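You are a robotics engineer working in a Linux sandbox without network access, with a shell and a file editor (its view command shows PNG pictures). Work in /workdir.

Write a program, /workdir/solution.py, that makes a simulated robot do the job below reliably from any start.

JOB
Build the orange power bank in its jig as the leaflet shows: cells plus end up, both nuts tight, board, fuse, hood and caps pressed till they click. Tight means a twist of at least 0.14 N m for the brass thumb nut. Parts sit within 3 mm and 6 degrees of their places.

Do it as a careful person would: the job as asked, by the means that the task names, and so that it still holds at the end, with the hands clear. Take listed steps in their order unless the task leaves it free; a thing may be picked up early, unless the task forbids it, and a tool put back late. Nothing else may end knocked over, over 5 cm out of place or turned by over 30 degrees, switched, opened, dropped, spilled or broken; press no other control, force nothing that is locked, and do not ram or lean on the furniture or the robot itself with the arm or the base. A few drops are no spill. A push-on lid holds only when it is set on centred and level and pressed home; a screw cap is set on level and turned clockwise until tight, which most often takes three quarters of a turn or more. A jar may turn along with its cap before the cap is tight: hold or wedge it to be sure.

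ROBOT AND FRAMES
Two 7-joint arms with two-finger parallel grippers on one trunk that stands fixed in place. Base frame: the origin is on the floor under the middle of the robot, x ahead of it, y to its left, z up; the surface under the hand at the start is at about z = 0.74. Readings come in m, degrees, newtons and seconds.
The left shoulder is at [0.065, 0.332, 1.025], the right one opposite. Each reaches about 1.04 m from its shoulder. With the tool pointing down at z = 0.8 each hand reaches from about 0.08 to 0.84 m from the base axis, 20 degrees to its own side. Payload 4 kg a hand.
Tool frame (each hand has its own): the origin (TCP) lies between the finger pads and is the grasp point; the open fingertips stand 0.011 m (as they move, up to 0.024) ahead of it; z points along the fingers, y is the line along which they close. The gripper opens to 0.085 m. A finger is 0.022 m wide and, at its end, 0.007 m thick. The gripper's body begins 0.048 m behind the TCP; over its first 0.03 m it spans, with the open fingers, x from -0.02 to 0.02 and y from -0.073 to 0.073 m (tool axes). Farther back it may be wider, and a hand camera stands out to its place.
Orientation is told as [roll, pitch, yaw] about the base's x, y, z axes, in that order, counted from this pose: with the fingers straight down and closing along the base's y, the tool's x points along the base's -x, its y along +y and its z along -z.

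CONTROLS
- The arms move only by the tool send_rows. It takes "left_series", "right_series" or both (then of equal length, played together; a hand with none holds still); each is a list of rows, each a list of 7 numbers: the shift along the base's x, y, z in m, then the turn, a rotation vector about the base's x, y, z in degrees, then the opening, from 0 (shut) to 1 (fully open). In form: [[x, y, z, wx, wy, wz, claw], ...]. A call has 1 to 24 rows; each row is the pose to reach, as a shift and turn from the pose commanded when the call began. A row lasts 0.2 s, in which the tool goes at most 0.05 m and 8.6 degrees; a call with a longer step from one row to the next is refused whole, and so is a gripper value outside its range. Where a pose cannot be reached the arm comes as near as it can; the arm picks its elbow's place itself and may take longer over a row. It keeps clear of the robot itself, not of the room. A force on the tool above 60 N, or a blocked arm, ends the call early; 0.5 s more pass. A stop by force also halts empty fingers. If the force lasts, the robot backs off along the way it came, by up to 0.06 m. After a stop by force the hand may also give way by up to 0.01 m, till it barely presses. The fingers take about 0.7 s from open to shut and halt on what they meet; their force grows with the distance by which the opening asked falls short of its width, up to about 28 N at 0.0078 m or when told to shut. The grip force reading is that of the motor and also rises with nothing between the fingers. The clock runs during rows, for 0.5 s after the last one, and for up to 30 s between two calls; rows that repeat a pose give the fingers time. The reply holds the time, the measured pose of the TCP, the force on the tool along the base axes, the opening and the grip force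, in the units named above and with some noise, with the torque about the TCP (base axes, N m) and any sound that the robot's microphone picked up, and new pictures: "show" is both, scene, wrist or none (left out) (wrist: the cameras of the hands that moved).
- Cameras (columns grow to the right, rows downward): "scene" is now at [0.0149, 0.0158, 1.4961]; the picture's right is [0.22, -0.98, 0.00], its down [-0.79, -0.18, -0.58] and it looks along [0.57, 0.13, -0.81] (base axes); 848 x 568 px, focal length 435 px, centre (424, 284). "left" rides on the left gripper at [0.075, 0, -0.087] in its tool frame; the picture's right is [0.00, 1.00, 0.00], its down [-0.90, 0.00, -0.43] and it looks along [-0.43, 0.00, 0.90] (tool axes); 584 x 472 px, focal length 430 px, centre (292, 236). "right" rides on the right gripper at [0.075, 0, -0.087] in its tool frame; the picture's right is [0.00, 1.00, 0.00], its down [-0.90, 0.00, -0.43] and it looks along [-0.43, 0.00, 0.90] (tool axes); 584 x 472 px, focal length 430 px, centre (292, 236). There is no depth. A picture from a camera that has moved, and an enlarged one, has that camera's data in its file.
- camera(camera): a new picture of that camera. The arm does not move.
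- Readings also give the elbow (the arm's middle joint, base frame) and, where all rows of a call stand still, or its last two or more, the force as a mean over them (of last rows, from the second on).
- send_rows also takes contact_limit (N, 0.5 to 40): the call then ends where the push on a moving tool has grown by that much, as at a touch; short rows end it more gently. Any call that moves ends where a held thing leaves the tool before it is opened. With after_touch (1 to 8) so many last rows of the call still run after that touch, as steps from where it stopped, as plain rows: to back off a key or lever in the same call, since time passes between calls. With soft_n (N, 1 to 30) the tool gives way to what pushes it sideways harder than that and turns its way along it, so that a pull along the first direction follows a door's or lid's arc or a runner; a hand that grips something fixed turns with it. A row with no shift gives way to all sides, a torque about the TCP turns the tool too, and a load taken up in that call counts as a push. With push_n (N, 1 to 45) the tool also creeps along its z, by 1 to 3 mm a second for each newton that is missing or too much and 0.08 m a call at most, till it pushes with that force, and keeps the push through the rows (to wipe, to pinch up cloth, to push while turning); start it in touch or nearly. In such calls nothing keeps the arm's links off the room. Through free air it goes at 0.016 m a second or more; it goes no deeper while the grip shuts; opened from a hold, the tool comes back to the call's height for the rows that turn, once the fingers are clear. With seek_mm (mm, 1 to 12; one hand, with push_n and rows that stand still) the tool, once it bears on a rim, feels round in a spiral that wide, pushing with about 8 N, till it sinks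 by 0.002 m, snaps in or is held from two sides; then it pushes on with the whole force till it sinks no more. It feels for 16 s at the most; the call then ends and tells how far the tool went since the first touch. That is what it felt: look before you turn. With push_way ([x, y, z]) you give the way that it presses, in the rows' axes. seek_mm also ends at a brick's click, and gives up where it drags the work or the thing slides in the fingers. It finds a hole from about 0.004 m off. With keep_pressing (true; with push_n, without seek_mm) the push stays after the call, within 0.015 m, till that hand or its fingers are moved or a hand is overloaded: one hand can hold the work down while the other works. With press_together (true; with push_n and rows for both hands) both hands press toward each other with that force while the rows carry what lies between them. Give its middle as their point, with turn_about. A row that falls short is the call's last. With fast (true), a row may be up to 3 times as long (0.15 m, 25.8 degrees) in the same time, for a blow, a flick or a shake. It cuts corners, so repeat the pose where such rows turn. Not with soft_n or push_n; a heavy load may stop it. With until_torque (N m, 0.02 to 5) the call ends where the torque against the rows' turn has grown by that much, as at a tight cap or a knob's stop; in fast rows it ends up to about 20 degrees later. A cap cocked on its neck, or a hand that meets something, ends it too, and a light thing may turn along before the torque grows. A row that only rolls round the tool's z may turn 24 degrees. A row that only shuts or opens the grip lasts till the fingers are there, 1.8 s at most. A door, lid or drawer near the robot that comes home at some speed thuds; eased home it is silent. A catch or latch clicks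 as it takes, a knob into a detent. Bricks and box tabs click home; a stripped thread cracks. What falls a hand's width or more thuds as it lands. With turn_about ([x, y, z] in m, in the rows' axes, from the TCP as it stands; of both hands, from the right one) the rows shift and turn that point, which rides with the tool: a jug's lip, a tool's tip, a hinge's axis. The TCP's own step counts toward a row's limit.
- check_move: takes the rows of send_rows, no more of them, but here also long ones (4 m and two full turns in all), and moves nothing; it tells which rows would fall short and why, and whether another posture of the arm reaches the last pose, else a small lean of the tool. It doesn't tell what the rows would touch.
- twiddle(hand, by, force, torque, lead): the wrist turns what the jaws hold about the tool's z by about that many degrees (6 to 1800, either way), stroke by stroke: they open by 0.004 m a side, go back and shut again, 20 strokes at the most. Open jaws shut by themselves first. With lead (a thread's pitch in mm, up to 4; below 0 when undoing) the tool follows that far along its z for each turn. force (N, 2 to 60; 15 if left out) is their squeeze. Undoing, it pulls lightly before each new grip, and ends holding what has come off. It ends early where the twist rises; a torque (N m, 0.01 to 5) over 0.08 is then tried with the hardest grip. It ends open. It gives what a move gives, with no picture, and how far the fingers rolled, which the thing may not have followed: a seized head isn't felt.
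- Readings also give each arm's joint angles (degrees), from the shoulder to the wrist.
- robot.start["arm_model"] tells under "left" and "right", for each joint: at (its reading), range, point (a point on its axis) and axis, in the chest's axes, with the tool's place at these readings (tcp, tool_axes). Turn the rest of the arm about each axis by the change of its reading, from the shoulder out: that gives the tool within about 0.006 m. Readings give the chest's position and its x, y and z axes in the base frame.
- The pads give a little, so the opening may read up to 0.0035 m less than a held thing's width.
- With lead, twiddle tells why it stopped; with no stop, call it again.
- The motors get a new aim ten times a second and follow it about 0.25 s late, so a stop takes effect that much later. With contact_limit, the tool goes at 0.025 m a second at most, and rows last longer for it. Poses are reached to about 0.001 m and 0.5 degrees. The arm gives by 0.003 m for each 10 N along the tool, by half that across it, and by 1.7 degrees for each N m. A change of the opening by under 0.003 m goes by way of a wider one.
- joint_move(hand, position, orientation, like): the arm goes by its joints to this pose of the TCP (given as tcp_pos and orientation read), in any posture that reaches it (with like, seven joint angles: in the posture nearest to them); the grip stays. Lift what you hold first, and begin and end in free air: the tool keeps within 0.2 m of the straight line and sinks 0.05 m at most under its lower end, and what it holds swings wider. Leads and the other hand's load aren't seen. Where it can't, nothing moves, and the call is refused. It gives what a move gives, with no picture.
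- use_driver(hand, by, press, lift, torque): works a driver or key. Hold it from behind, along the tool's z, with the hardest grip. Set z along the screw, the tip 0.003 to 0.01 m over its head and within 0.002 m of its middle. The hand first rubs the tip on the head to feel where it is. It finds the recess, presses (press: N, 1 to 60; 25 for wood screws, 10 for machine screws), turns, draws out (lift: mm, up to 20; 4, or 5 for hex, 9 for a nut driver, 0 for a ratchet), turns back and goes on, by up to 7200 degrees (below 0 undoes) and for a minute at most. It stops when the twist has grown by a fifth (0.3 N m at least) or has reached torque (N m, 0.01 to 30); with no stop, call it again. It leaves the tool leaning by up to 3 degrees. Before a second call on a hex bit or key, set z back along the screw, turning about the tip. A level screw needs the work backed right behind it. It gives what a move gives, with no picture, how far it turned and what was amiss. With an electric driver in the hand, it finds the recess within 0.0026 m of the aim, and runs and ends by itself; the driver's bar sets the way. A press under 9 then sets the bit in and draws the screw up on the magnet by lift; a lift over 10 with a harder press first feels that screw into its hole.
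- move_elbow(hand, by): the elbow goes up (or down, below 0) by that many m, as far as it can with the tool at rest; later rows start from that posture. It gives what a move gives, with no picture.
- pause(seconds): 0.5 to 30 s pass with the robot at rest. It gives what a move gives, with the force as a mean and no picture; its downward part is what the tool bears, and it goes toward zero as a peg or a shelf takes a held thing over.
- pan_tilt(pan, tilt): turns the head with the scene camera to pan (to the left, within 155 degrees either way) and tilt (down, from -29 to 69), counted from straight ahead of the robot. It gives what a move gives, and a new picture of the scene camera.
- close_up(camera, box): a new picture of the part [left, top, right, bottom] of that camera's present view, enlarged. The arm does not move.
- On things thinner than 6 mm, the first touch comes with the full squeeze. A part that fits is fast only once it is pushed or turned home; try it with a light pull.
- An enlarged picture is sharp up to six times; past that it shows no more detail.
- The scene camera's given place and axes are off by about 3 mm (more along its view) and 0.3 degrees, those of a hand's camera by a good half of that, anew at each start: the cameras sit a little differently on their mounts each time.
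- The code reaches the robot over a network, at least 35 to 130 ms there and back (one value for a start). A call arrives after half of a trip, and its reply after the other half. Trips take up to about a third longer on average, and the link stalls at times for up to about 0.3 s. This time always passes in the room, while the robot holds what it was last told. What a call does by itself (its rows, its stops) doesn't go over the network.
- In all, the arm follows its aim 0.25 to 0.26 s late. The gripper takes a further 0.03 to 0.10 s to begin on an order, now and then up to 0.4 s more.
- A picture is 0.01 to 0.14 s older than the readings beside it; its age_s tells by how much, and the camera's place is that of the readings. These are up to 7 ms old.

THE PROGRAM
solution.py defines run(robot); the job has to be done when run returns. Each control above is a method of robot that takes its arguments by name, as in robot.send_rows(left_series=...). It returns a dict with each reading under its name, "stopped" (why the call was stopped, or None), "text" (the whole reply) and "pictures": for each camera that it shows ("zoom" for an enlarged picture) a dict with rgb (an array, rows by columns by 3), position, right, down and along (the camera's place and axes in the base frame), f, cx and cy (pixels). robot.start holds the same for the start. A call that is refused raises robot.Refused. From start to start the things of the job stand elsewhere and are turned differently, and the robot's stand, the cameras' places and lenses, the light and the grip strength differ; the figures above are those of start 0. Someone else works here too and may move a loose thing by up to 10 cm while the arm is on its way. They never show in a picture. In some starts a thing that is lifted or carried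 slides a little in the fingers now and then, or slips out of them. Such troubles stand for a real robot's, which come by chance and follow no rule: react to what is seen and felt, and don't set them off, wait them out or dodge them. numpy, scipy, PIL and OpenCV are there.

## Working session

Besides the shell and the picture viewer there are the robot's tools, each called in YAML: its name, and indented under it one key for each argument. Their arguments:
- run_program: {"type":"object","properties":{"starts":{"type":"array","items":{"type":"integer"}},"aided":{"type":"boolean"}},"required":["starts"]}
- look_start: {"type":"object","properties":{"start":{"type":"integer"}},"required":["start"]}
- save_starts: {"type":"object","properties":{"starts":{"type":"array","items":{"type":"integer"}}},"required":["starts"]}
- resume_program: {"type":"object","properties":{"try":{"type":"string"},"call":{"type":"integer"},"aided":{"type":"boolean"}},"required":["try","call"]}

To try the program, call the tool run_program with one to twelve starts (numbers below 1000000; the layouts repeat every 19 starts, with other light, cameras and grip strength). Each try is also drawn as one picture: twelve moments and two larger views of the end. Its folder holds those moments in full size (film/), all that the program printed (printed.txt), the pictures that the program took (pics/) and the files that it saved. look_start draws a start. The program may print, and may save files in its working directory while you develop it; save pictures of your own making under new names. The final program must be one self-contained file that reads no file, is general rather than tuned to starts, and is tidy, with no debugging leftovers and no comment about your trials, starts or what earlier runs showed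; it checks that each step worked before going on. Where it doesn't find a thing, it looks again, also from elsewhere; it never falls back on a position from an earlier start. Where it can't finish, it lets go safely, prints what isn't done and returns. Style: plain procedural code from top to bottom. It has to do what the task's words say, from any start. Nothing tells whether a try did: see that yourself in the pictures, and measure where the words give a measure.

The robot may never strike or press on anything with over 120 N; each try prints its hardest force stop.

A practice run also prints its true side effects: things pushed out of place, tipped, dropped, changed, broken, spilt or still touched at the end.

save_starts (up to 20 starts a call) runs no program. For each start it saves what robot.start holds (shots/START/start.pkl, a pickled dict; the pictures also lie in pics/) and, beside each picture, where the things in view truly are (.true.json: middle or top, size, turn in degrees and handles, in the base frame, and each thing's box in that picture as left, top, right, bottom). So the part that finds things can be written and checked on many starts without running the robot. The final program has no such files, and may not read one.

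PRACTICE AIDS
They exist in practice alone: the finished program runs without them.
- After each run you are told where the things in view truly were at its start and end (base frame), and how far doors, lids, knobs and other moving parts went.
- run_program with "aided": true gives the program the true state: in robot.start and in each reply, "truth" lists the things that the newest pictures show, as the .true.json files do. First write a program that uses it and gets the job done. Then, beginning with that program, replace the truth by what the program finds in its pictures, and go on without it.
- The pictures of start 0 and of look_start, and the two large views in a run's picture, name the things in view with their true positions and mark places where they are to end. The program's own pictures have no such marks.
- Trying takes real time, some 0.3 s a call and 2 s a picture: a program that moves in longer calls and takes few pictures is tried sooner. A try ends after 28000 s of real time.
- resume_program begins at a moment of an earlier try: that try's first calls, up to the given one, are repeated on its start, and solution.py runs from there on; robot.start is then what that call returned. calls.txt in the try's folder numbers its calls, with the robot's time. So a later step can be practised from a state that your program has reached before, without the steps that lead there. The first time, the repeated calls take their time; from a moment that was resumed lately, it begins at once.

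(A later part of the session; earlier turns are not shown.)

View /workdir/runs/003_start0/film.png

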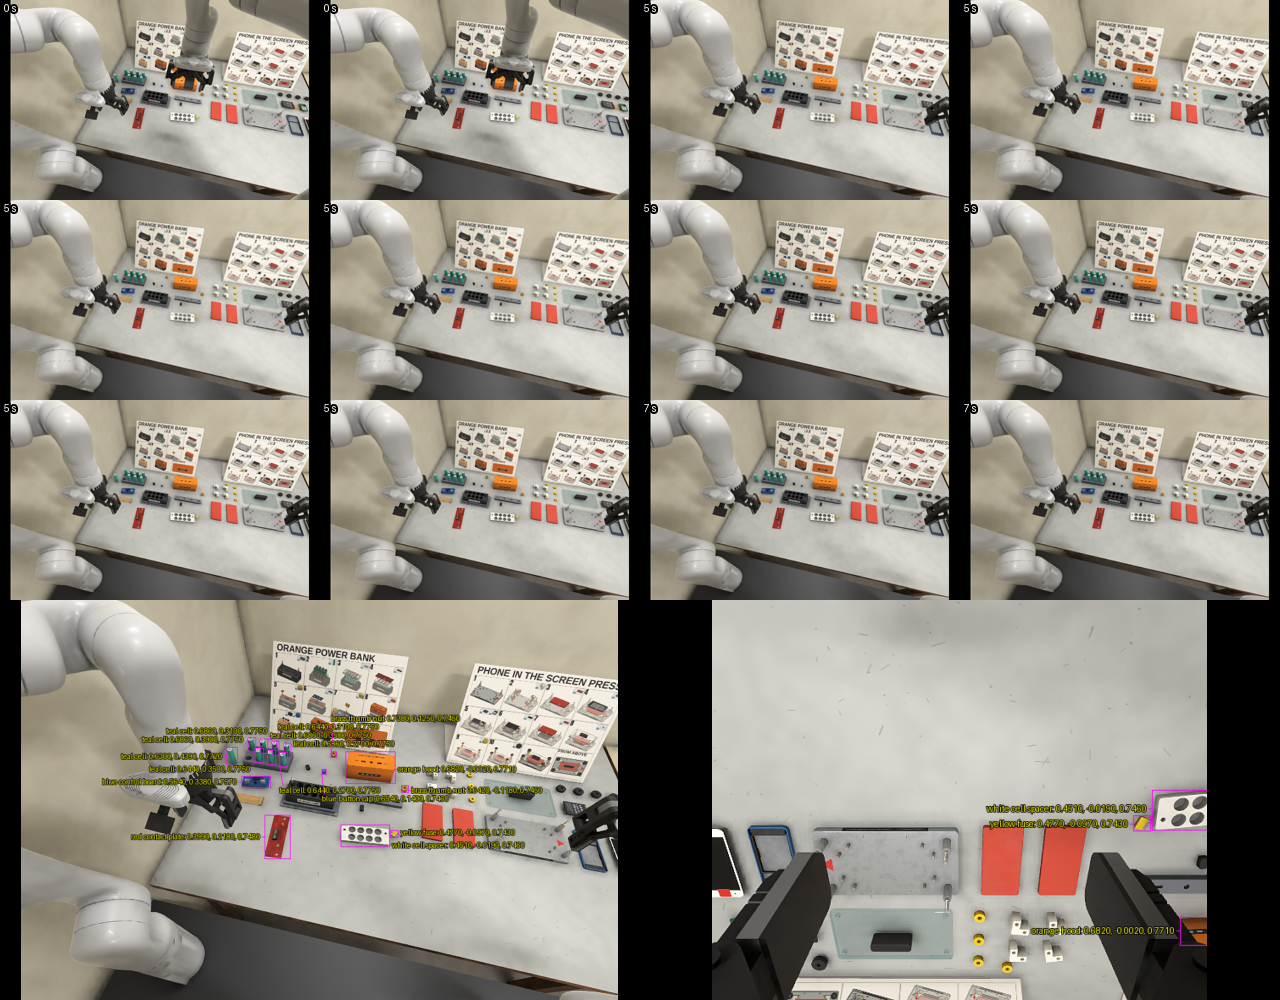

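View /workdir/runs/003_start0/pics/005_zoom.png

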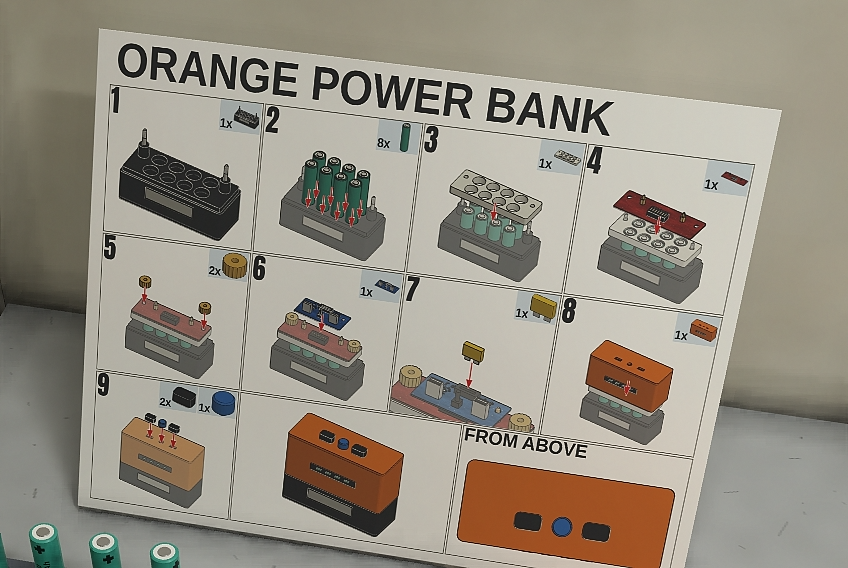

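View /workdir/runs/003_start0/pics/006_zoom.png

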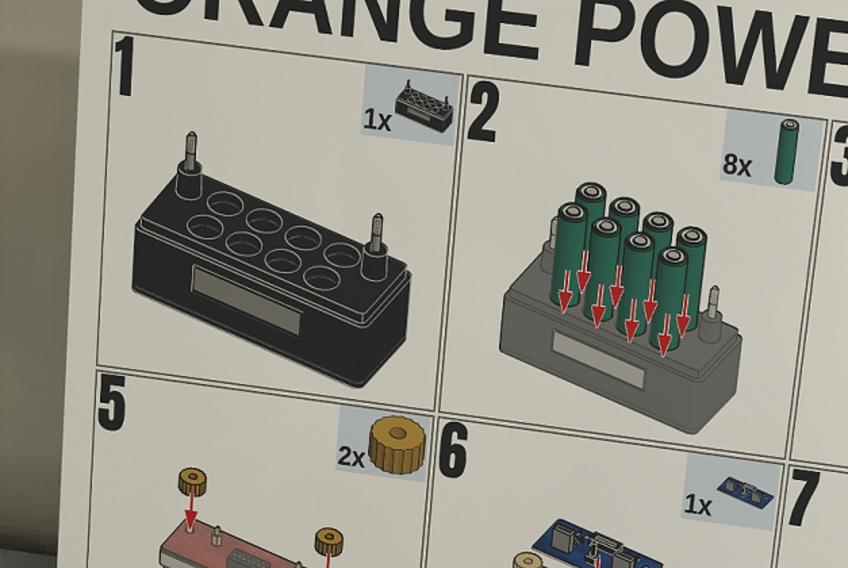

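View /workdir/runs/003_start0/pics/007_zoom.png

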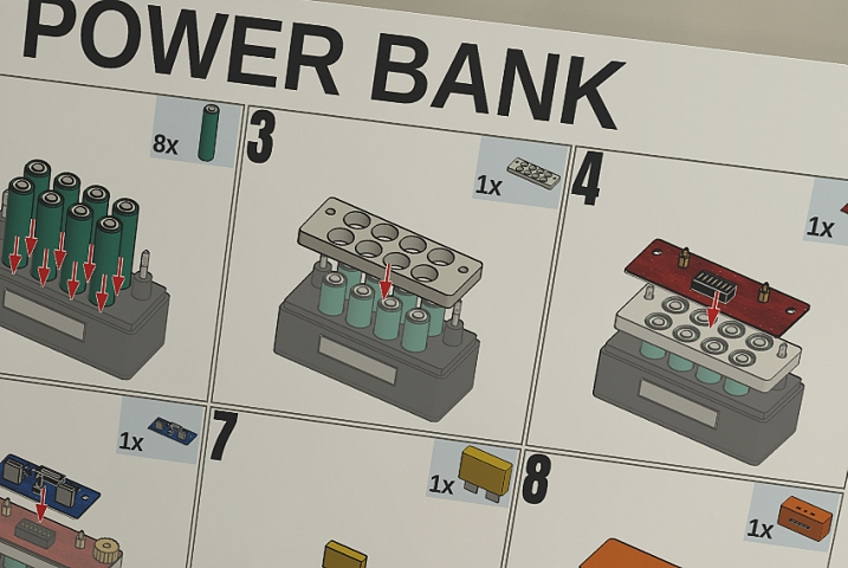

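View /workdir/runs/003_start0/pics/008_zoom.png

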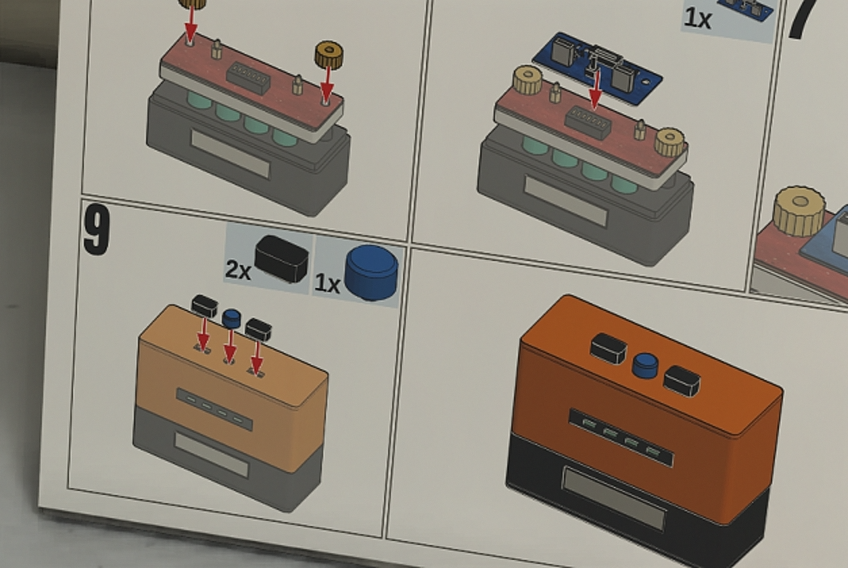

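View /workdir/runs/003_start0/pics/009_zoom.png

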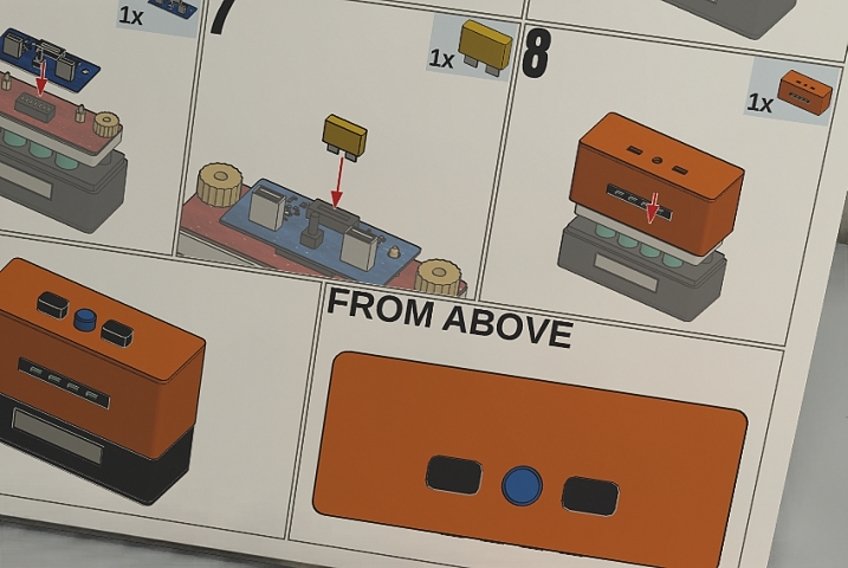

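View /workdir/runs/003_start0/pics/010_zoom.png

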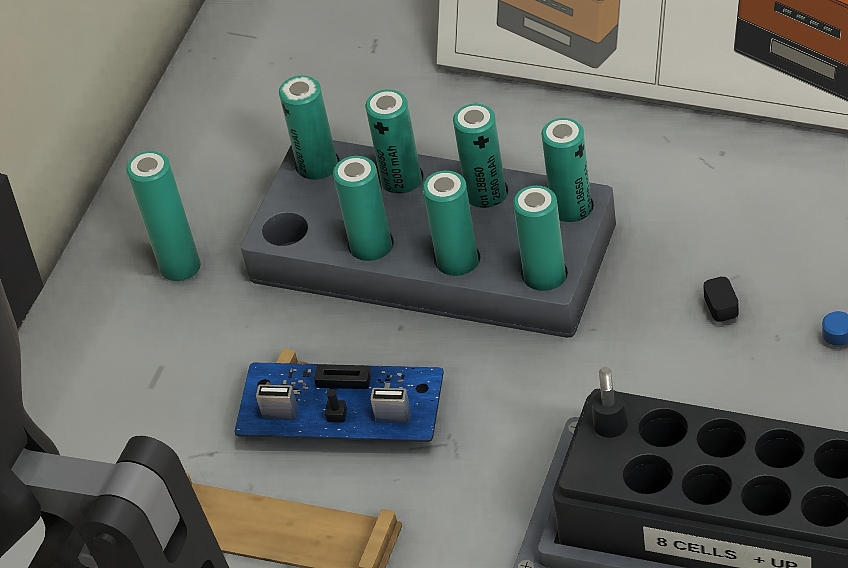

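View /workdir/runs/003_start0/pics/011_zoom.png

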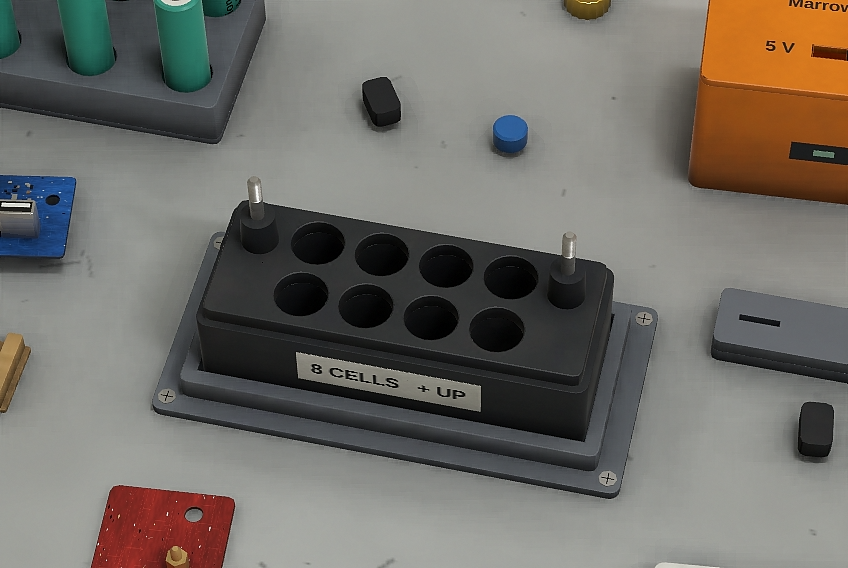

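View /workdir/runs/003_start0/pics/012_zoom.png

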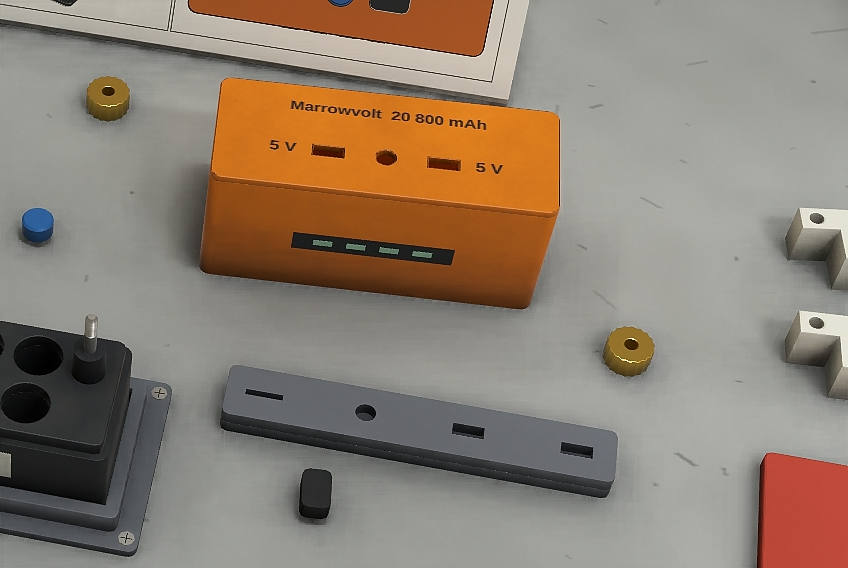

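```bash
cd /workdir; cat > /tmp/t.py <<'EOF'
import json,pickle,glob
for s in range(19):
    seen={}
    for c in ('scene','right','left'):
        for t in json.load(open(f'shots/{s}/pics/000_{c}.true.json'))['things']:
            seen[(t['name'],tuple(t['centre']))]=t
    st=pickle.load(open(f'shots/{s}/start.pkl','rb'))
    print('==',s,'L',st['left_tcp_pos'],'R',st['right_tcp_pos'],'elb',st['left_elbow'],st['head pan, tilt'])
    o=[]
    for t in seen.values():
        o.append('%s(%d,%d,%d y%d%s)'%(t['name'].split()[-1] if 'cap' not in t['name'] else t['name'].split()[0],*[round(1000*v) for v in t['centre']],t['yaw'],' T%d'%t['tilt'] if t['tilt'] else ''))
    print(' '.join(o))
EOF
python3 /tmp/t.py
```

```text
== 0 L [0.2737, 0.2579, 1.005] R [0.3763, -0.0012, 1.0931] elb [0.0326, 0.4192, 1.4349] [12.5, 54.5]
cell(686,390,775 y-130) cell(686,350,775 y-93) cell(686,310,775 y-56) cell(686,270,775 y-19) cell(630,439,772 y158) cell(644,350,775 y55) cell(644,310,775 y92) cell(644,270,775 y129) spacer(451,-19,746 y-84) plate(399,218,748 y-175) nut(738,125,745 y82) nut(642,-118,745 y-170) board(564,338,757 y-79) fuse(477,-97,743 y-20 T90) hood(682,-2,771 y-86) blue(654,140,746 y-62)
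== 1 L [0.4104, 0.4741, 1.1056] R [0.3748, 0.0337, 1.0523] elb [0.1469, 0.3027, 1.4361] [17.3, 51.2]
cell(736,440,775 y-130) cell(736,400,775 y-93) cell(736,360,775 y-56) cell(736,320,775 y-19) cell(474,344,772 y-76) cell(694,400,775 y55) cell(694,360,775 y92) cell(694,320,775 y129) spacer(509,20,746 y-91) plate(470,175,748 y-35) nut(705,88,745 y-146) nut(738,251,745 y-131) board(622,371,757 y-95) fuse(569,-28,743 y-104 T90) hood(691,-26,771 y-102) blue(663,100,746 y-171)
== 2 L [0.2988, 0.3496, 1.0752] R [0.3761, 0.0142, 1.067] elb [0.0563, 0.1507, 1.4054] [14.0, 51.5]
cell(736,440,775 y-130) cell(736,400,775 y-93) cell(736,360,775 y-56) cell(736,320,775 y-19) cell(694,440,775 y18) cell(694,400,775 y55) cell(694,360,775 y92) cell(694,320,775 y129) spacer(516,-27,746 y-86) plate(460,144,748 y66) nut(728,211,745 y-127) nut(653,266,745 y-68) board(493,317,748 y-97) fuse(507,-137,743 y49 T90) hood(725,50,771 y94) blue(689,161,746 y140)
== 3 L [0.3225, 0.3279, 1.0473] R [0.3765, -0.0004, 1.0047] elb [0.0606, 0.1632, 1.4112] [17.0, 54.8]
cell(686,390,775 y-130) cell(686,350,775 y-93) cell(686,310,775 y-56) cell(686,270,775 y-19) cell(644,390,775 y18) cell(644,350,775 y55) cell(644,310,775 y92) cell(644,270,775 y129) spacer(427,-62,746 y-92) plate(358,198,748 y41) nut(654,166,745 y124) nut(502,-60,745 y178) board(578,344,757 y-95) fuse(667,-103,743 y174 T90) hood(671,-27,771 y165) blue(623,71,746 y136)
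== 4 L [0.3262, 0.324, 1.0275] R [0.3763, 0.0, 1.024] elb [0.0719, 0.1494, 1.4072] [13.9, 54.3]
cell(686,390,775 y-130) cell(686,350,775 y-93) cell(686,310,775 y-56) cell(686,270,775 y-19) cell(644,390,775 y18) cell(644,350,775 y55) cell(644,310,775 y92) cell(644,270,775 y129) spacer(463,-26,746 y-57) plate(387,164,748 y120) nut(663,109,745 y15) nut(556,-16,745 y-80) board(564,344,757 y-91) fuse(481,-135,743 y-167 T90) hood(683,-38,771 y77) blue(613,199,746 y40)
== 5 L [0.4868, 0.3955, 1.0184] R [0.4533, -0.0777, 1.0206] elb [0.2181, 0.2528, 1.4074] [6.3, 53.6]
cell(736,390,775 y-130) cell(736,350,775 y-93) cell(736,310,775 y-56) cell(736,270,775 y-19) cell(694,390,775 y18) cell(694,350,775 y55) cell(694,310,775 y92) cell(694,270,775 y129) spacer(457,45,746 y-55) plate(432,308,748 y-75) nut(585,11,745 y64) nut(728,156,745 y-56) board(627,309,756 y-83 T10) fuse(541,-148,743 y51 T90) hood(686,-20,771 y-90) blue(683,107,746 y-39)
== 6 L [0.5007, 0.4149, 1.0199] R [0.3759, -0.01, 1.0931] elb [0.233, 0.2641, 1.4025] [13.4, 55.0]
cell(686,390,775 y-130) cell(686,350,775 y-93) cell(686,310,775 y-56) cell(686,270,775 y-19) cell(644,390,775 y18) cell(644,350,775 y55) cell(644,310,775 y92) cell(644,270,775 y129) spacer(406,-21,746 y-109) plate(480,397,755 y64 T20) nut(636,178,745 y15) board(570,339,757 y-87) fuse(491,-66,743 y70 T90) hood(654,20,771 y106) blue(624,127,746 y12) black(556,42,746 y-50)
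== 7 L [0.4881, 0.5065, 1.0165] R [0.4535, 0.0758, 1.047] elb [0.2476, 0.3206, 1.4021] [15.7, 52.6]
cell(736,490,775 y-130) cell(736,450,775 y-93) cell(736,410,775 y-56) cell(736,370,775 y-19) cell(595,532,772 y61) cell(694,450,775 y55) cell(694,410,775 y92) cell(694,370,775 y129) spacer(433,165,746 y-62) plate(408,374,748 y-7) nut(686,288,745 y65) nut(666,162,745 y140) board(629,426,757 y-87) fuse(646,236,743 y-74 T90) hood(743,151,771 y-78) blue(609,-72,754 y18)
== 8 L [0.3134, 0.3365, 1.0446] R [0.3761, 0.0146, 1.0102] elb [0.0635, 0.1496, 1.4027] [6.9, 54.0]
cell(686,390,775 y-130) cell(686,350,775 y-93) cell(686,310,775 y-56) cell(686,270,775 y-19) cell(644,390,775 y18) cell(644,350,775 y55) cell(644,310,775 y92) cell(644,270,775 y129) spacer(442,-59,746 y-66) plate(398,164,748 y-102) nut(589,-139,745 y175) nut(638,-152,745 y-67) board(551,392,754 y-90 T18) fuse(527,-18,743 y-59 T90) hood(675,-46,771 y165) blue(572,56,747 y5 T90)
== 9 L [0.303, 0.4513, 1.0944] R [0.3746, 0.0334, 1.0424] elb [0.034, 0.2957, 1.4424] [16.1, 54.0]
cell(686,490,775 y-130) cell(686,450,775 y-93) cell(686,410,775 y-56) cell(686,370,775 y-19) cell(644,490,775 y18) cell(644,450,775 y55) cell(644,410,775 y92) cell(644,370,775 y129) spacer(430,75,746 y-79) plate(400,268,748 y15) nut(680,48,745 y-109) nut(660,-37,745 y23) board(548,489,754 y-87 T17) fuse(627,240,743 y-112 T90) hood(675,152,771 y-2) blue(523,-28,746 y-167)
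== 10 L [0.4682, 0.417, 1.0793] R [0.3744, 0.0366, 1.0156] elb [0.2001, 0.263, 1.4191] [15.6, 54.7]
cell(686,390,775 y-130) cell(686,350,775 y-93) cell(686,310,775 y-56) cell(686,270,775 y-19) cell(569,434,772 y110) cell(644,350,775 y55) cell(644,310,775 y92) cell(644,270,775 y129) spacer(409,85,746 y-55) plate(411,313,748 y99) nut(719,219,745 y29) nut(742,-107,745 y-157) board(572,325,757 y-89) fuse(630,178,743 y33 T90) hood(694,32,771 y-123) blue(497,19,746 y154)
== 11 L [0.5027, 0.4081, 1.0433] R [0.3761, -0.0146, 1.0783] elb [0.2493, 0.2268, 1.3883] [4.8, 54.4]
cell(686,390,775 y-130) cell(686,350,775 y-93) cell(686,310,775 y-56) cell(686,270,775 y-19) cell(644,390,775 y18) cell(644,350,775 y55) cell(644,310,775 y92) cell(644,270,775 y129) spacer(500,-35,746 y-88) plate(464,383,754 y-18 T13) nut(696,75,745 y167) nut(604,103,745 y-110) board(585,338,757 y-84) fuse(462,-63,743 y-109 T90) hood(702,-90,771 y-103) blue(653,25,746 y27)
== 12 L [0.3954, 0.3729, 1.0833] R [0.4574, -0.0449, 1.0099] elb [0.1948, 0.1323, 1.3708] [10.3, 54.8]
cell(686,390,775 y-130) cell(686,350,775 y-93) cell(686,310,775 y-56) cell(686,270,775 y-19) cell(536,450,772 y51) cell(644,350,775 y55) cell(644,310,775 y92) cell(644,270,775 y129) spacer(407,-21,746 y-99) plate(379,194,748 y31) nut(652,183,745 y-53) nut(735,-11,745 y157) board(574,350,757 y-84) fuse(486,-72,743 y33 T90) hood(685,102,771 y-15) blue(530,-126,746 y-44)
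== 13 L [0.4222, 0.3992, 1.1057] R [0.3755, -0.0222, 1.0005] elb [0.1163, 0.3291, 1.4428] [12.4, 54.1]
cell(686,390,775 y-130) cell(686,350,775 y-93) cell(686,310,775 y-56) cell(686,270,775 y-19) cell(644,390,775 y18) cell(644,350,775 y55) cell(644,310,775 y92) cell(644,270,775 y129) spacer(505,-45,746 y-76) plate(388,199,748 y77) nut(741,254,745 y168) nut(632,229,745 y-113) board(582,389,755 y-94 T9) fuse(509,-7,751 y-7 T21) hood(684,95,771 y-12) blue(654,189,746 y75)
== 14 L [0.4732, 0.3972, 1.0297] R [0.4549, -0.0666, 1.0811] elb [0.2132, 0.2323, 1.4024] [7.2, 54.0]
cell(736,390,775 y-130) cell(736,350,775 y-93) cell(736,310,775 y-56) cell(736,270,775 y-19) cell(671,412,772 y-46) cell(694,350,775 y55) cell(694,310,775 y92) cell(694,270,775 y129) spacer(463,-41,746 y-90) plate(416,316,748 y11) nut(769,163,745 y37) nut(595,6,745 y168) board(600,396,754 y-90 T18) fuse(589,-140,743 y117 T90) hood(743,-58,771 y133) blue(704,198,746 y-119)
== 15 L [0.4287, 0.4215, 1.1056] R [0.3743, 0.0385, 1.0651] elb [0.1447, 0.2869, 1.4334] [13.4, 55.5]
cell(686,390,775 y-130) cell(686,350,775 y-93) cell(686,310,775 y-56) cell(686,270,775 y-19) cell(644,390,775 y18) cell(644,350,775 y55) cell(644,310,775 y92) cell(644,270,775 y129) spacer(426,64,746 y-99) plate(309,194,748 y-91) nut(661,107,745 y-155) nut(727,54,745 y-6) board(573,378,756 y-74 T10) fuse(631,176,743 y-143 T90) hood(669,-87,771 y85) blue(515,21,746 y125)
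== 16 L [0.4239, 0.411, 1.063] R [0.3761, -0.0077, 1.0665] elb [0.1386, 0.2925, 1.4377] [17.9, 51.9]
cell(736,440,775 y-130) cell(736,400,775 y-93) cell(736,360,775 y-56) cell(736,320,775 y-19) cell(694,440,775 y18) cell(694,400,775 y55) cell(694,360,775 y92) cell(694,320,775 y129) spacer(429,117,746 y-96) plate(512,375,754 y138 T5) nut(694,222,745 y25) nut(766,147,745 y-63) board(622,372,757 y-90) fuse(670,279,743 y-5 T90) hood(705,37,771 y103) blue(487,48,746 y-165)
== 17 L [0.394, 0.3746, 1.0561] R [0.3762, 0.0022, 1.0845] elb [0.1975, 0.1286, 1.3683] [13.5, 54.6]
cell(686,390,775 y-130) cell(686,350,775 y-93) cell(686,310,775 y-56) cell(686,270,775 y-19) cell(644,390,775 y18) cell(644,350,775 y55) cell(644,310,775 y92) cell(644,270,775 y129) spacer(390,83,746 y-65) plate(377,338,748 y-149) nut(634,106,745 y-150) nut(691,174,745 y112) board(559,392,755 y-96 T8) fuse(493,25,743 y166 T90) hood(648,-83,771 y-92) blue(540,40,746 y-171)
== 18 L [0.2689, 0.2633, 1.0291] R [0.3754, 0.0247, 1.0605] elb [0.0267, 0.0638, 1.3515] [14.1, 55.7]
cell(686,390,775 y-130) cell(686,350,775 y-93) cell(686,310,775 y-56) cell(686,270,775 y-19) cell(644,390,775 y18) cell(644,350,775 y55) cell(644,310,775 y92) cell(644,270,775 y129) spacer(441,33,746 y-71) plate(330,289,748 y113) nut(664,106,745 y-106) nut(628,215,745 y116) board(570,365,757 y-86) fuse(333,-26,743 y124 T90) hood(673,-51,771 y140) blue(545,-128,746 y79)
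```

```bash
mkdir -p /workdir/dev && cd /workdir/dev; cat > g.py <<'EOF'
import numpy as np, cv2, json, pickle
from PIL import Image
def load(path):
    p=json.load(open(path.replace('.png','.json')))
    p={k:(np.array(v) if isinstance(v,list) else v) for k,v in p.items()}
    p['rgb']=np.array(Image.open(path).convert('RGB')); return p
def proj(p,X):
    d=np.asarray(X,float)-p['position']; z=d@p['along']
    return np.stack([p['cx']+p['f']*(d@p['right'])/z,p['cy']+p['f']*(d@p['down'])/z],-1)
def ray(p,uv):
    uv=np.asarray(uv,float)
    return p['along']+((uv[...,0]-p['cx'])/p['f'])[...,None]*p['right']+((uv[...,1]-p['cy'])/p['f'])[...,None]*p['down']
def back(p,uv,z):
    r=ray(p,uv); return p['position']+r*((z-p['position'][2])/r[...,2])[...,None]
def ortho(p,x0,x1,y0,y1,z,res):
    xs=np.arange(x1,x0,-res); ys=np.arange(y1,y0,-res)
    X=np.stack(list(np.meshgrid(xs,ys,indexing='ij'))+[np.full((len(xs),len(ys)),z)],-1)
    uv=(proj(p,X)-0.5).astype(np.float32)
    return cv2.remap(p['rgb'],uv[...,0],uv[...,1],cv2.INTER_LINEAR)
EOF
python3 -c "
from g import *
p=load('../runs/003_start0/pics/004_scene.png')
print(back(p,[[185,405],[335,135],[848,545],[357,190],[540,222],[240,300]],0.74))
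ims=[]
for s in (0,1,5,7,9,12):
    p=pickle.load(open(f'../shots/{s}/start.pkl','rb'))['pictures']['scene']
    im=ortho(p,0.1,1.0,-0.4,0.8,0.74,0.002)
    for y in (0.5,0.6): cv2.line(im,(int((0.8-y)/0.002),0),(int((0.8-y)/0.002),500),(255,0,0))
    ims.append(im)
Image.fromarray(np.vstack([np.hstack(ims[:3]),np.hstack(ims[3:])])).save('/tmp/a.png')
"
```

```text
[[ 0.19071446  0.49147422  0.74      ]
 [ 0.99305703  0.49143272  0.74      ]
 [ 0.21138119 -0.59031805  0.74      ]
 [ 0.79019433  0.36176597  0.74      ]
 [ 0.77887582 -0.09705592  0.74      ]
 [ 0.4188259   0.49823911  0.74      ]]
```

View /tmp/a.png

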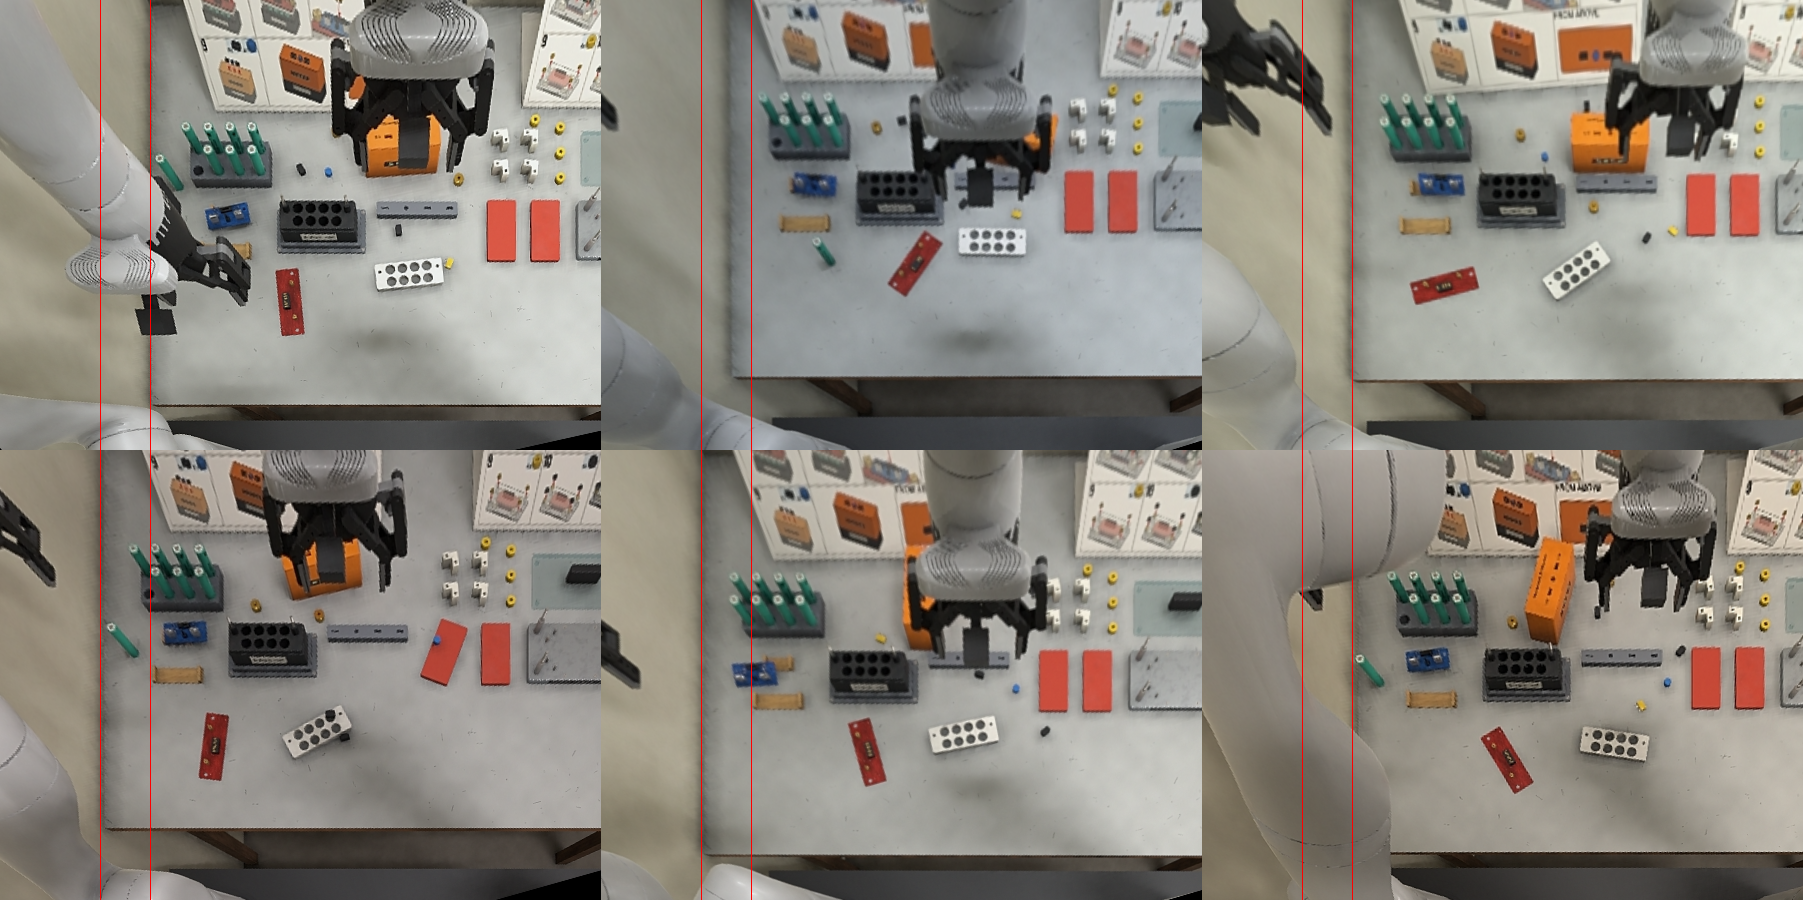

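```bash
cd /workdir/dev; cat > kin.py <<'EOF'
import numpy as np
from scipy.spatial.transform import Rotation as Ro
from scipy.optimize import least_squares
R0=np.diag([-1.,1,-1])
def rot(v): return Ro.from_rotvec(np.radians(v)).as_matrix()
def ori(rpy): return Ro.from_euler('xyz',rpy,degrees=True).as_matrix()@R0
def rpy(R): return Ro.from_matrix(R@R0).as_euler('xyz',degrees=True)
def fk(m,q,chest=np.array([0,0,1.0248])):
    R=np.eye(3); t=np.zeros(3); pts=[]; axs=[]
    for a,p,d in zip(np.array(m['axis']),np.array(m['point']),np.array(q)-m['at']):
        pts.append(R@p+t+chest); axs.append(R@a)
        Q=rot(a/np.linalg.norm(a)*d); t=t+R@(p-Q@p); R=R@Q
    return R@m['tcp']+t+chest, R@np.array(m['tool_axes']).T, np.array(pts), np.array(axs)
def ik(m,p,R,q0,q3=0):
    lo,hi=np.array(m['range']).T
    def f(q):
        a,B,pts,_=fk(m,q)
        return np.r_[(a-p)*1000,np.degrees(Ro.from_matrix(B@R.T).as_rotvec())*5,(q[2]-q3)*0.02]
    s=least_squares(f,np.clip(q0,lo+2,hi-2),bounds=(lo+1,hi-1))
    return s.x,np.abs(s.fun[:6]).max()
EOF
python3 -c "
from kin import *
import pickle
np.set_printoptions(precision=3,suppress=True,linewidth=150)
for s in (0,1,5):
  st=pickle.load(open(f'../shots/{s}/start.pkl','rb'))
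  for h in ('left','right'):
    m=st['arm_model'][h]
    p,R,pts,ax=fk(m,[0]*7); print(s,h,p,R.ravel()); 
    if s==0: print(np.c_[pts,ax])
m=st['arm_model']['left']
for p,y in (([0.25,0.3,1.05],180),([0.25,0.3,1.05],90),([0.53,0.14,0.85],180),([0.53,0.14,0.85],90),([0.53,0.14,0.85],0),([0.7,0.4,0.8],90)):
    q,e=ik(m,np.array(p),ori([0,0,y]),[0,30,0,90,0,60,0]); print(p,y,q,e,fk(m,q)[2][3])
m=st['arm_model']['right']
for p,y in (([0.25,-0.3,1.05],180),([0.25,-0.3,1.05],-90),([0.53,0.14,0.85],-90)):
    q,e=ik(m,np.array(p),ori([0,0,y]),[0,30,0,90,0,60,0]); print(p,y,q,e,fk(m,q)[2][3])
"
```

```text
0 left [0.06  0.329 2.069] [-1.  0.  0. -0. -1. -0.  0. -0.  1.]
[[ 0.06   0.33   0.896  0.     0.    -1.   ]
 [ 0.06   0.335  1.025 -0.     1.     0.   ]
 [ 0.06   0.342  1.235 -0.    -0.     1.   ]
 [ 0.06   0.335  1.446 -0.     1.     0.   ]
 [ 0.06   0.329  1.654 -0.    -0.     1.   ]
 [ 0.06   0.329  1.76  -0.     1.     0.   ]
 [ 0.06   0.329  1.927  0.    -0.     1.   ]]
0 right [ 0.06  -0.329  2.069] [-1.  0. -0. -0. -1.  0. -0.  0.  1.]
[[ 0.06  -0.33   0.896  0.     0.     1.   ]
 [ 0.06  -0.335  1.025 -0.     1.     0.   ]
 [ 0.06  -0.342  1.235  0.     0.    -1.   ]
 [ 0.06  -0.335  1.446 -0.     1.    -0.   ]
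 [ 0.06  -0.329  1.654  0.     0.    -1.   ]
 [ 0.06  -0.329  1.76  -0.     1.    -0.   ]
 [ 0.06  -0.329  1.927  0.    -0.    -1.   ]]
1 left [0.06  0.329 2.069] [-1. -0. -0.  0. -1.  0. -0.  0.  1.]
1 right [ 0.06  -0.329  2.069] [-1.  0.  0. -0. -1.  0.  0.  0.  1.]
5 left [0.06  0.329 2.069] [-1. -0.  0.  0. -1. -0.  0. -0.  1.]
5 right [ 0.06  -0.329  2.069] [-1.  0.  0. -0. -1. -0.  0. -0.  1.]
[0.25, 0.3, 1.05] 180 [  8.574 -15.727  -0.    118.635   0.003  77.082  -8.57 ] 2.1649348980190553e-12 [-0.052  0.352  1.43 ]
[0.25, 0.3, 1.05] 90 [  8.586 -15.724  -0.    118.633   0.003  77.081  81.418] 1.216084548010849e-13 [-0.052  0.352  1.43 ]
[0.53, 0.14, 0.85] 180 [ 21.857  38.297  -0.     90.14    0.002  51.553 -21.857] 3.3306690738754696e-13 [0.304 0.238 1.355]
[0.53, 0.14, 0.85] 90 [21.861 38.3   -0.    90.134  0.002 51.556 68.139] 2.7755575615628914e-13 [0.304 0.238 1.355]
[0.53, 0.14, 0.85] 0 [  47.537   43.78    43.46    91.299  -33.818   58.766 -174.   ] 0.007059247672820275 [0.264 0.118 1.326]
[0.7, 0.4, 0.8] 90 [-6.361 58.681 -0.    56.529  0.003 64.781 96.359] 2.681546901068612e-13 [0.417 0.375 1.243]
[0.25, -0.3, 1.05] 180 [  8.519 -15.749  -0.    118.658  -0.004  77.083  -8.528] 8.881784197001252e-13 [-0.052 -0.352  1.43 ]
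[0.25, -0.3, 1.05] -90 [  8.526 -15.729  -0.    118.646  -0.004  77.076  81.465] 3.608224830031759e-13 [-0.052 -0.352  1.43 ]
[0.53, 0.14, 0.85] -90 [44.867 59.096  0.    45.917  0.001 74.98  45.126] 9.43689570931383e-13 [ 0.32  -0.079  1.241]
```

```bash
cd /workdir; cat > dev/base.py <<'EOF'
import sys; sys.path.insert(0,'/workdir/dev')
from kin import *
from g import proj, back, ray
S={}
def note(r):
    if 'left_tcp_pos' in r: S['r']=r
    extra=[l for l in r['text'].split('\n') if not l.startswith(('time_s','left_','right_','chest','head pan'))]
    if extra: print('  >',' | '.join(extra))
    return r
def init(robot): S['robot']=robot; S['r']=robot.start; S['grip']={'left':1.,'right':1.}
def pose(h): return np.array(S['r'][h+'_tcp_pos']), ori(S['r'][h+'_orientation'])
def move(h,p=None,R=None,grip=None,step=0.04,turn=8.,hold=0,**kw):
    p0,Ra=pose(h); d=np.zeros(3) if p is None else np.array(p)-p0
    w=np.zeros(3) if R is None else np.degrees(Ro.from_matrix(R@Ra.T).as_rotvec())
    if grip is not None: S['grip'][h]=grip
    n=int(max(1,np.ceil(np.linalg.norm(d)/step),np.ceil(np.linalg.norm(w)/turn)))
    k=int(np.ceil(n/22)); n=int(np.ceil(n/k))
    for j in range(k):
        rows=[[*(d*i/n/k),*(w*i/n/k),S['grip'][h]] for i in range(1,n+1)]
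        rows+=[rows[-1]]*hold
        r=note(S['robot'].send_rows(**{h+'_series':[[float(v) for v in x] for x in rows]},**kw))
        if r['stopped']: break
    return r
def jmove(h,p,R,q3=0):
    q,e=ik(S['robot'].start['arm_model'][h],np.array(p),R,[0,30,0,90,0,60,0],q3)
    return note(S['robot'].joint_move(hand=h,position=[float(v) for v in p],orientation=[float(v) for v in rpy(R)],like=[float(v) for v in q]))
def zoom(cam,pic,X,half):
    u,v=proj(pic,X); h,w=pic['rgb'].shape[:2]; a=half; b=half*h/w
    u=np.clip(u,a,w-a); v=np.clip(v,b,h-b)
    return S['robot'].close_up(camera=cam,box=[float(u-a),float(v-b),float(u+a),float(v+b)])['pictures']['zoom']
def st(h):
    r=S['r']; return f"{h} t={r['time_s']} p={r[h+'_tcp_pos']} o={r[h+'_orientation']} F={r[h+'_force']} T={r[h+'_ft_torque']} op={r[h+'_opening']} gf={r[h+'_grasp_force']} q={r[h+'_joint angles']} el={r[h+'_elbow']}"
def park():
    jmove('right',[0.27,-0.3,1.05],ori([0,0,90]))
    p,R=pose('left')
    if p[1]>0.3: move('left',[p[0],0.29,p[2]])
    jmove('left',[0.24,0.3,1.05],ori([0,0,-90]))
EOF
cat > solution.py <<'EOF'
import sys; sys.path.insert(0,'/workdir/dev')
from base import *
def run(robot):
    init(robot); park()
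    print(st('left')); print(st('right'))
    r=note(robot.pan_tilt(pan=15,tilt=54)); pic=r['pictures']['scene']
    zoom('scene',pic,[0.55,0.2,0.74],190)
EOF
```

```text
(no output)
```

run_program:
  starts: [0,1,2]

```text
start 0: the program ran to its end; ended at 27 s after 4 calls; force stops 0; side effects: none; picture: runs/004_start0/film.png
truly, at the start (base frame, m): teal cell middle [0.686, 0.39, 0.775], turned -130.0 degrees; teal cell middle [0.686, 0.35, 0.775], turned -93.0 degrees; teal cell middle [0.686, 0.31, 0.775], turned -56.0 degrees; teal cell middle [0.686, 0.27, 0.775], turned -19.0 degrees; teal cell middle [0.63, 0.439, 0.772], turned 158.0 degrees; teal cell middle [0.644, 0.35, 0.775], turned 55.0 degrees; teal cell middle [0.644, 0.31, 0.775], turned 92.0 degrees; teal cell middle [0.644, 0.27, 0.775], turned 129.0 degrees; white cell spacer middle [0.451, -0.019, 0.746], turned -84.0 degrees; red contact plate middle [0.399, 0.218, 0.748], turned -175.0 degrees; brass thumb nut middle [0.738, 0.125, 0.745], turned 82.0 degrees; brass thumb nut middle [0.642, -0.118, 0.745], turned -170.0 degrees; blue control board middle [0.564, 0.338, 0.757], turned -79.0 degrees; yellow fuse middle [0.477, -0.097, 0.743], turned -20.0 degrees; orange hood middle [0.682, -0.002, 0.771], turned -86.0 degrees; blue button cap middle [0.654, 0.14, 0.746], turned -62.0 degrees
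truly, at the end (base frame, m): teal cell middle [0.686, 0.39, 0.775], turned -130.0 degrees; teal cell middle [0.686, 0.35, 0.775], turned -93.0 degrees; teal cell middle [0.686, 0.31, 0.775], turned -56.0 degrees; teal cell middle [0.686, 0.27, 0.775], turned -19.0 degrees; teal cell middle [0.63, 0.439, 0.772], turned 158.0 degrees; teal cell middle [0.644, 0.35, 0.775], turned 55.0 degrees; teal cell middle [0.644, 0.31, 0.775], turned 92.0 degrees; teal cell middle [0.644, 0.27, 0.775], turned 129.0 degrees; white cell spacer middle [0.451, -0.019, 0.746], turned -84.0 degrees; red contact plate middle [0.399, 0.218, 0.748], turned -175.0 degrees; brass thumb nut middle [0.738, 0.125, 0.745], turned 82.0 degrees; brass thumb nut middle [0.642, -0.118, 0.745], turned -170.0 degrees; blue control board middle [0.564, 0.338, 0.757], turned -79.0 degrees; yellow fuse middle [0.477, -0.097, 0.743], turned -20.0 degrees; orange hood middle [0.682, -0.002, 0.771], turned -86.0 degrees; blue button cap middle [0.654, 0.14, 0.746], turned -62.0 degrees
left t=25.7 p=[0.2405, 0.2999, 1.0501] o=[-0.1, -0.1, -90.2] F=[-0.7, -0.1, 0.3] T=[0.0, -0.05, 0.0] op=0.0849 gf=0.1 q=[6.9, -17.1, -1.3, 119.4, -0.6, 77.7, -97.8] el=[-0.0621, 0.347, 1.4241]
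right t=25.7 p=[0.2696, -0.3, 1.0498] o=[0.0, -0.2, 90.0] F=[-0.3, 0.0, 0.0] T=[-0.02, -0.04, 0.01] op=0.0852 gf=0.0 q=[4.8, -12.8, -2.1, 116.7, -0.6, 76.0, -96.7] el=[-0.033, -0.3437, 1.4338]

start 1: the program ran to its end; ended at 20 s after 5 calls; force stops 0; side effects: none; picture: runs/004_start1/film.png
truly, at the start (base frame, m): teal cell middle [0.736, 0.44, 0.775], turned -130.0 degrees; teal cell middle [0.736, 0.4, 0.775], turned -93.0 degrees; teal cell middle [0.736, 0.36, 0.775], turned -56.0 degrees; teal cell middle [0.736, 0.32, 0.775], turned -19.0 degrees; teal cell middle [0.474, 0.344, 0.772], turned -76.0 degrees; teal cell middle [0.694, 0.4, 0.775], turned 55.0 degrees; teal cell middle [0.694, 0.36, 0.775], turned 92.0 degrees; teal cell middle [0.694, 0.32, 0.775], turned 129.0 degrees; white cell spacer middle [0.509, 0.02, 0.746], turned -91.0 degrees; red contact plate middle [0.47, 0.175, 0.748], turned -35.0 degrees; brass thumb nut middle [0.705, 0.088, 0.745], turned -146.0 degrees; brass thumb nut middle [0.738, 0.251, 0.745], turned -131.0 degrees; blue control board middle [0.622, 0.371, 0.757], turned -95.0 degrees; yellow fuse middle [0.569, -0.028, 0.743], turned -104.0 degrees; orange hood middle [0.691, -0.026, 0.771], turned -102.0 degrees; blue button cap middle [0.663, 0.1, 0.746], turned -171.0 degrees
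truly, at the end (base frame, m): teal cell middle [0.736, 0.44, 0.775], turned -130.0 degrees; teal cell middle [0.736, 0.4, 0.775], turned -93.0 degrees; teal cell middle [0.736, 0.36, 0.775], turned -56.0 degrees; teal cell middle [0.736, 0.32, 0.775], turned -19.0 degrees; teal cell middle [0.474, 0.344, 0.772], turned -76.0 degrees; teal cell middle [0.694, 0.4, 0.775], turned 55.0 degrees; teal cell middle [0.694, 0.36, 0.775], turned 92.0 degrees; teal cell middle [0.694, 0.32, 0.775], turned 129.0 degrees; white cell spacer middle [0.509, 0.02, 0.746], turned -91.0 degrees; red contact plate middle [0.47, 0.175, 0.748], turned -35.0 degrees; brass thumb nut middle [0.705, 0.088, 0.745], turned -146.0 degrees; brass thumb nut middle [0.738, 0.251, 0.745], turned -131.0 degrees; blue control board middle [0.622, 0.371, 0.757], turned -95.0 degrees; yellow fuse middle [0.569, -0.028, 0.743], turned -104.0 degrees; orange hood middle [0.691, -0.026, 0.771], turned -102.0 degrees; blue button cap middle [0.663, 0.1, 0.746], turned -171.0 degrees
  > left joints allow a turn about the tool's z of: [360.0, -50.0]
left t=18.9 p=[0.2401, 0.3, 1.0503] o=[-0.3, 0.0, -89.9] F=[0.5, 0.1, 0.3] T=[0.0, 0.01, 0.02] op=0.085 gf=0.0 q=[7.6, -17.0, -0.9, 119.4, -0.3, 77.9, -98.5] el=[-0.0599, 0.3527, 1.425]
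right t=18.9 p=[0.27, -0.2996, 1.0498] o=[0.1, -0.1, 90.1] F=[-0.6, -0.3, 0.0] T=[-0.01, 0.0, 0.0] op=0.0853 gf=0.0 q=[6.4, -12.7, -1.0, 116.6, -0.3, 76.1, -97.3] el=[-0.0268, -0.3475, 1.4358]

start 2: the program ran to its end; ended at 20 s after 5 calls; force stops 0; side effects: none; picture: runs/004_start2/film.png
truly, at the start (base frame, m): teal cell middle [0.736, 0.44, 0.775], turned -130.0 degrees; teal cell middle [0.736, 0.4, 0.775], turned -93.0 degrees; teal cell middle [0.736, 0.36, 0.775], turned -56.0 degrees; teal cell middle [0.736, 0.32, 0.775], turned -19.0 degrees; teal cell middle [0.694, 0.44, 0.775], turned 18.0 degrees; teal cell middle [0.694, 0.4, 0.775], turned 55.0 degrees; teal cell middle [0.694, 0.36, 0.775], turned 92.0 degrees; teal cell middle [0.694, 0.32, 0.775], turned 129.0 degrees; white cell spacer middle [0.516, -0.027, 0.746], turned -86.0 degrees; red contact plate middle [0.46, 0.144, 0.748], turned 66.0 degrees; brass thumb nut middle [0.728, 0.211, 0.745], turned -127.0 degrees; brass thumb nut middle [0.653, 0.266, 0.745], turned -68.0 degrees; blue control board middle [0.493, 0.317, 0.748], turned -97.0 degrees; yellow fuse middle [0.507, -0.137, 0.743], turned 49.0 degrees; orange hood middle [0.725, 0.05, 0.771], turned 94.0 degrees; blue button cap middle [0.689, 0.161, 0.746], turned 140.0 degrees
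truly, at the end (base frame, m): teal cell middle [0.736, 0.44, 0.775], turned -130.0 degrees; teal cell middle [0.736, 0.4, 0.775], turned -93.0 degrees; teal cell middle [0.736, 0.36, 0.775], turned -56.0 degrees; teal cell middle [0.736, 0.32, 0.775], turned -19.0 degrees; teal cell middle [0.694, 0.44, 0.775], turned 18.0 degrees; teal cell middle [0.694, 0.4, 0.775], turned 55.0 degrees; teal cell middle [0.694, 0.36, 0.775], turned 92.0 degrees; teal cell middle [0.694, 0.32, 0.775], turned 129.0 degrees; white cell spacer middle [0.516, -0.027, 0.746], turned -86.0 degrees; red contact plate middle [0.46, 0.144, 0.748], turned 66.0 degrees; brass thumb nut middle [0.728, 0.211, 0.745], turned -127.0 degrees; brass thumb nut middle [0.653, 0.266, 0.745], turned -68.0 degrees; blue control board middle [0.493, 0.317, 0.748], turned -97.0 degrees; yellow fuse middle [0.507, -0.137, 0.743], turned 49.0 degrees; orange hood middle [0.725, 0.05, 0.771], turned 94.0 degrees; blue button cap middle [0.689, 0.161, 0.746], turned 140.0 degrees
  > left joints allow a turn about the tool's z of: [360.0, -70.0]
left t=18.8 p=[0.2397, 0.3, 1.0503] o=[0.1, 0.0, -89.9] F=[-1.7, 0.2, 0.2] T=[-0.04, 0.02, -0.02] op=0.085 gf=0.1 q=[7.1, -17.3, -1.3, 119.5, -0.4, 77.7, -98.3] el=[-0.0639, 0.3533, 1.4248]
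right t=18.8 p=[0.2698, -0.2999, 1.0505] o=[0.1, -0.2, 90.2] F=[-0.7, 0.4, -0.2] T=[0.03, 0.03, 0.0] op=0.0855 gf=0.0 q=[6.1, -12.7, -1.0, 116.6, -0.5, 76.2, -96.8] el=[-0.0337, -0.3424, 1.436]
```

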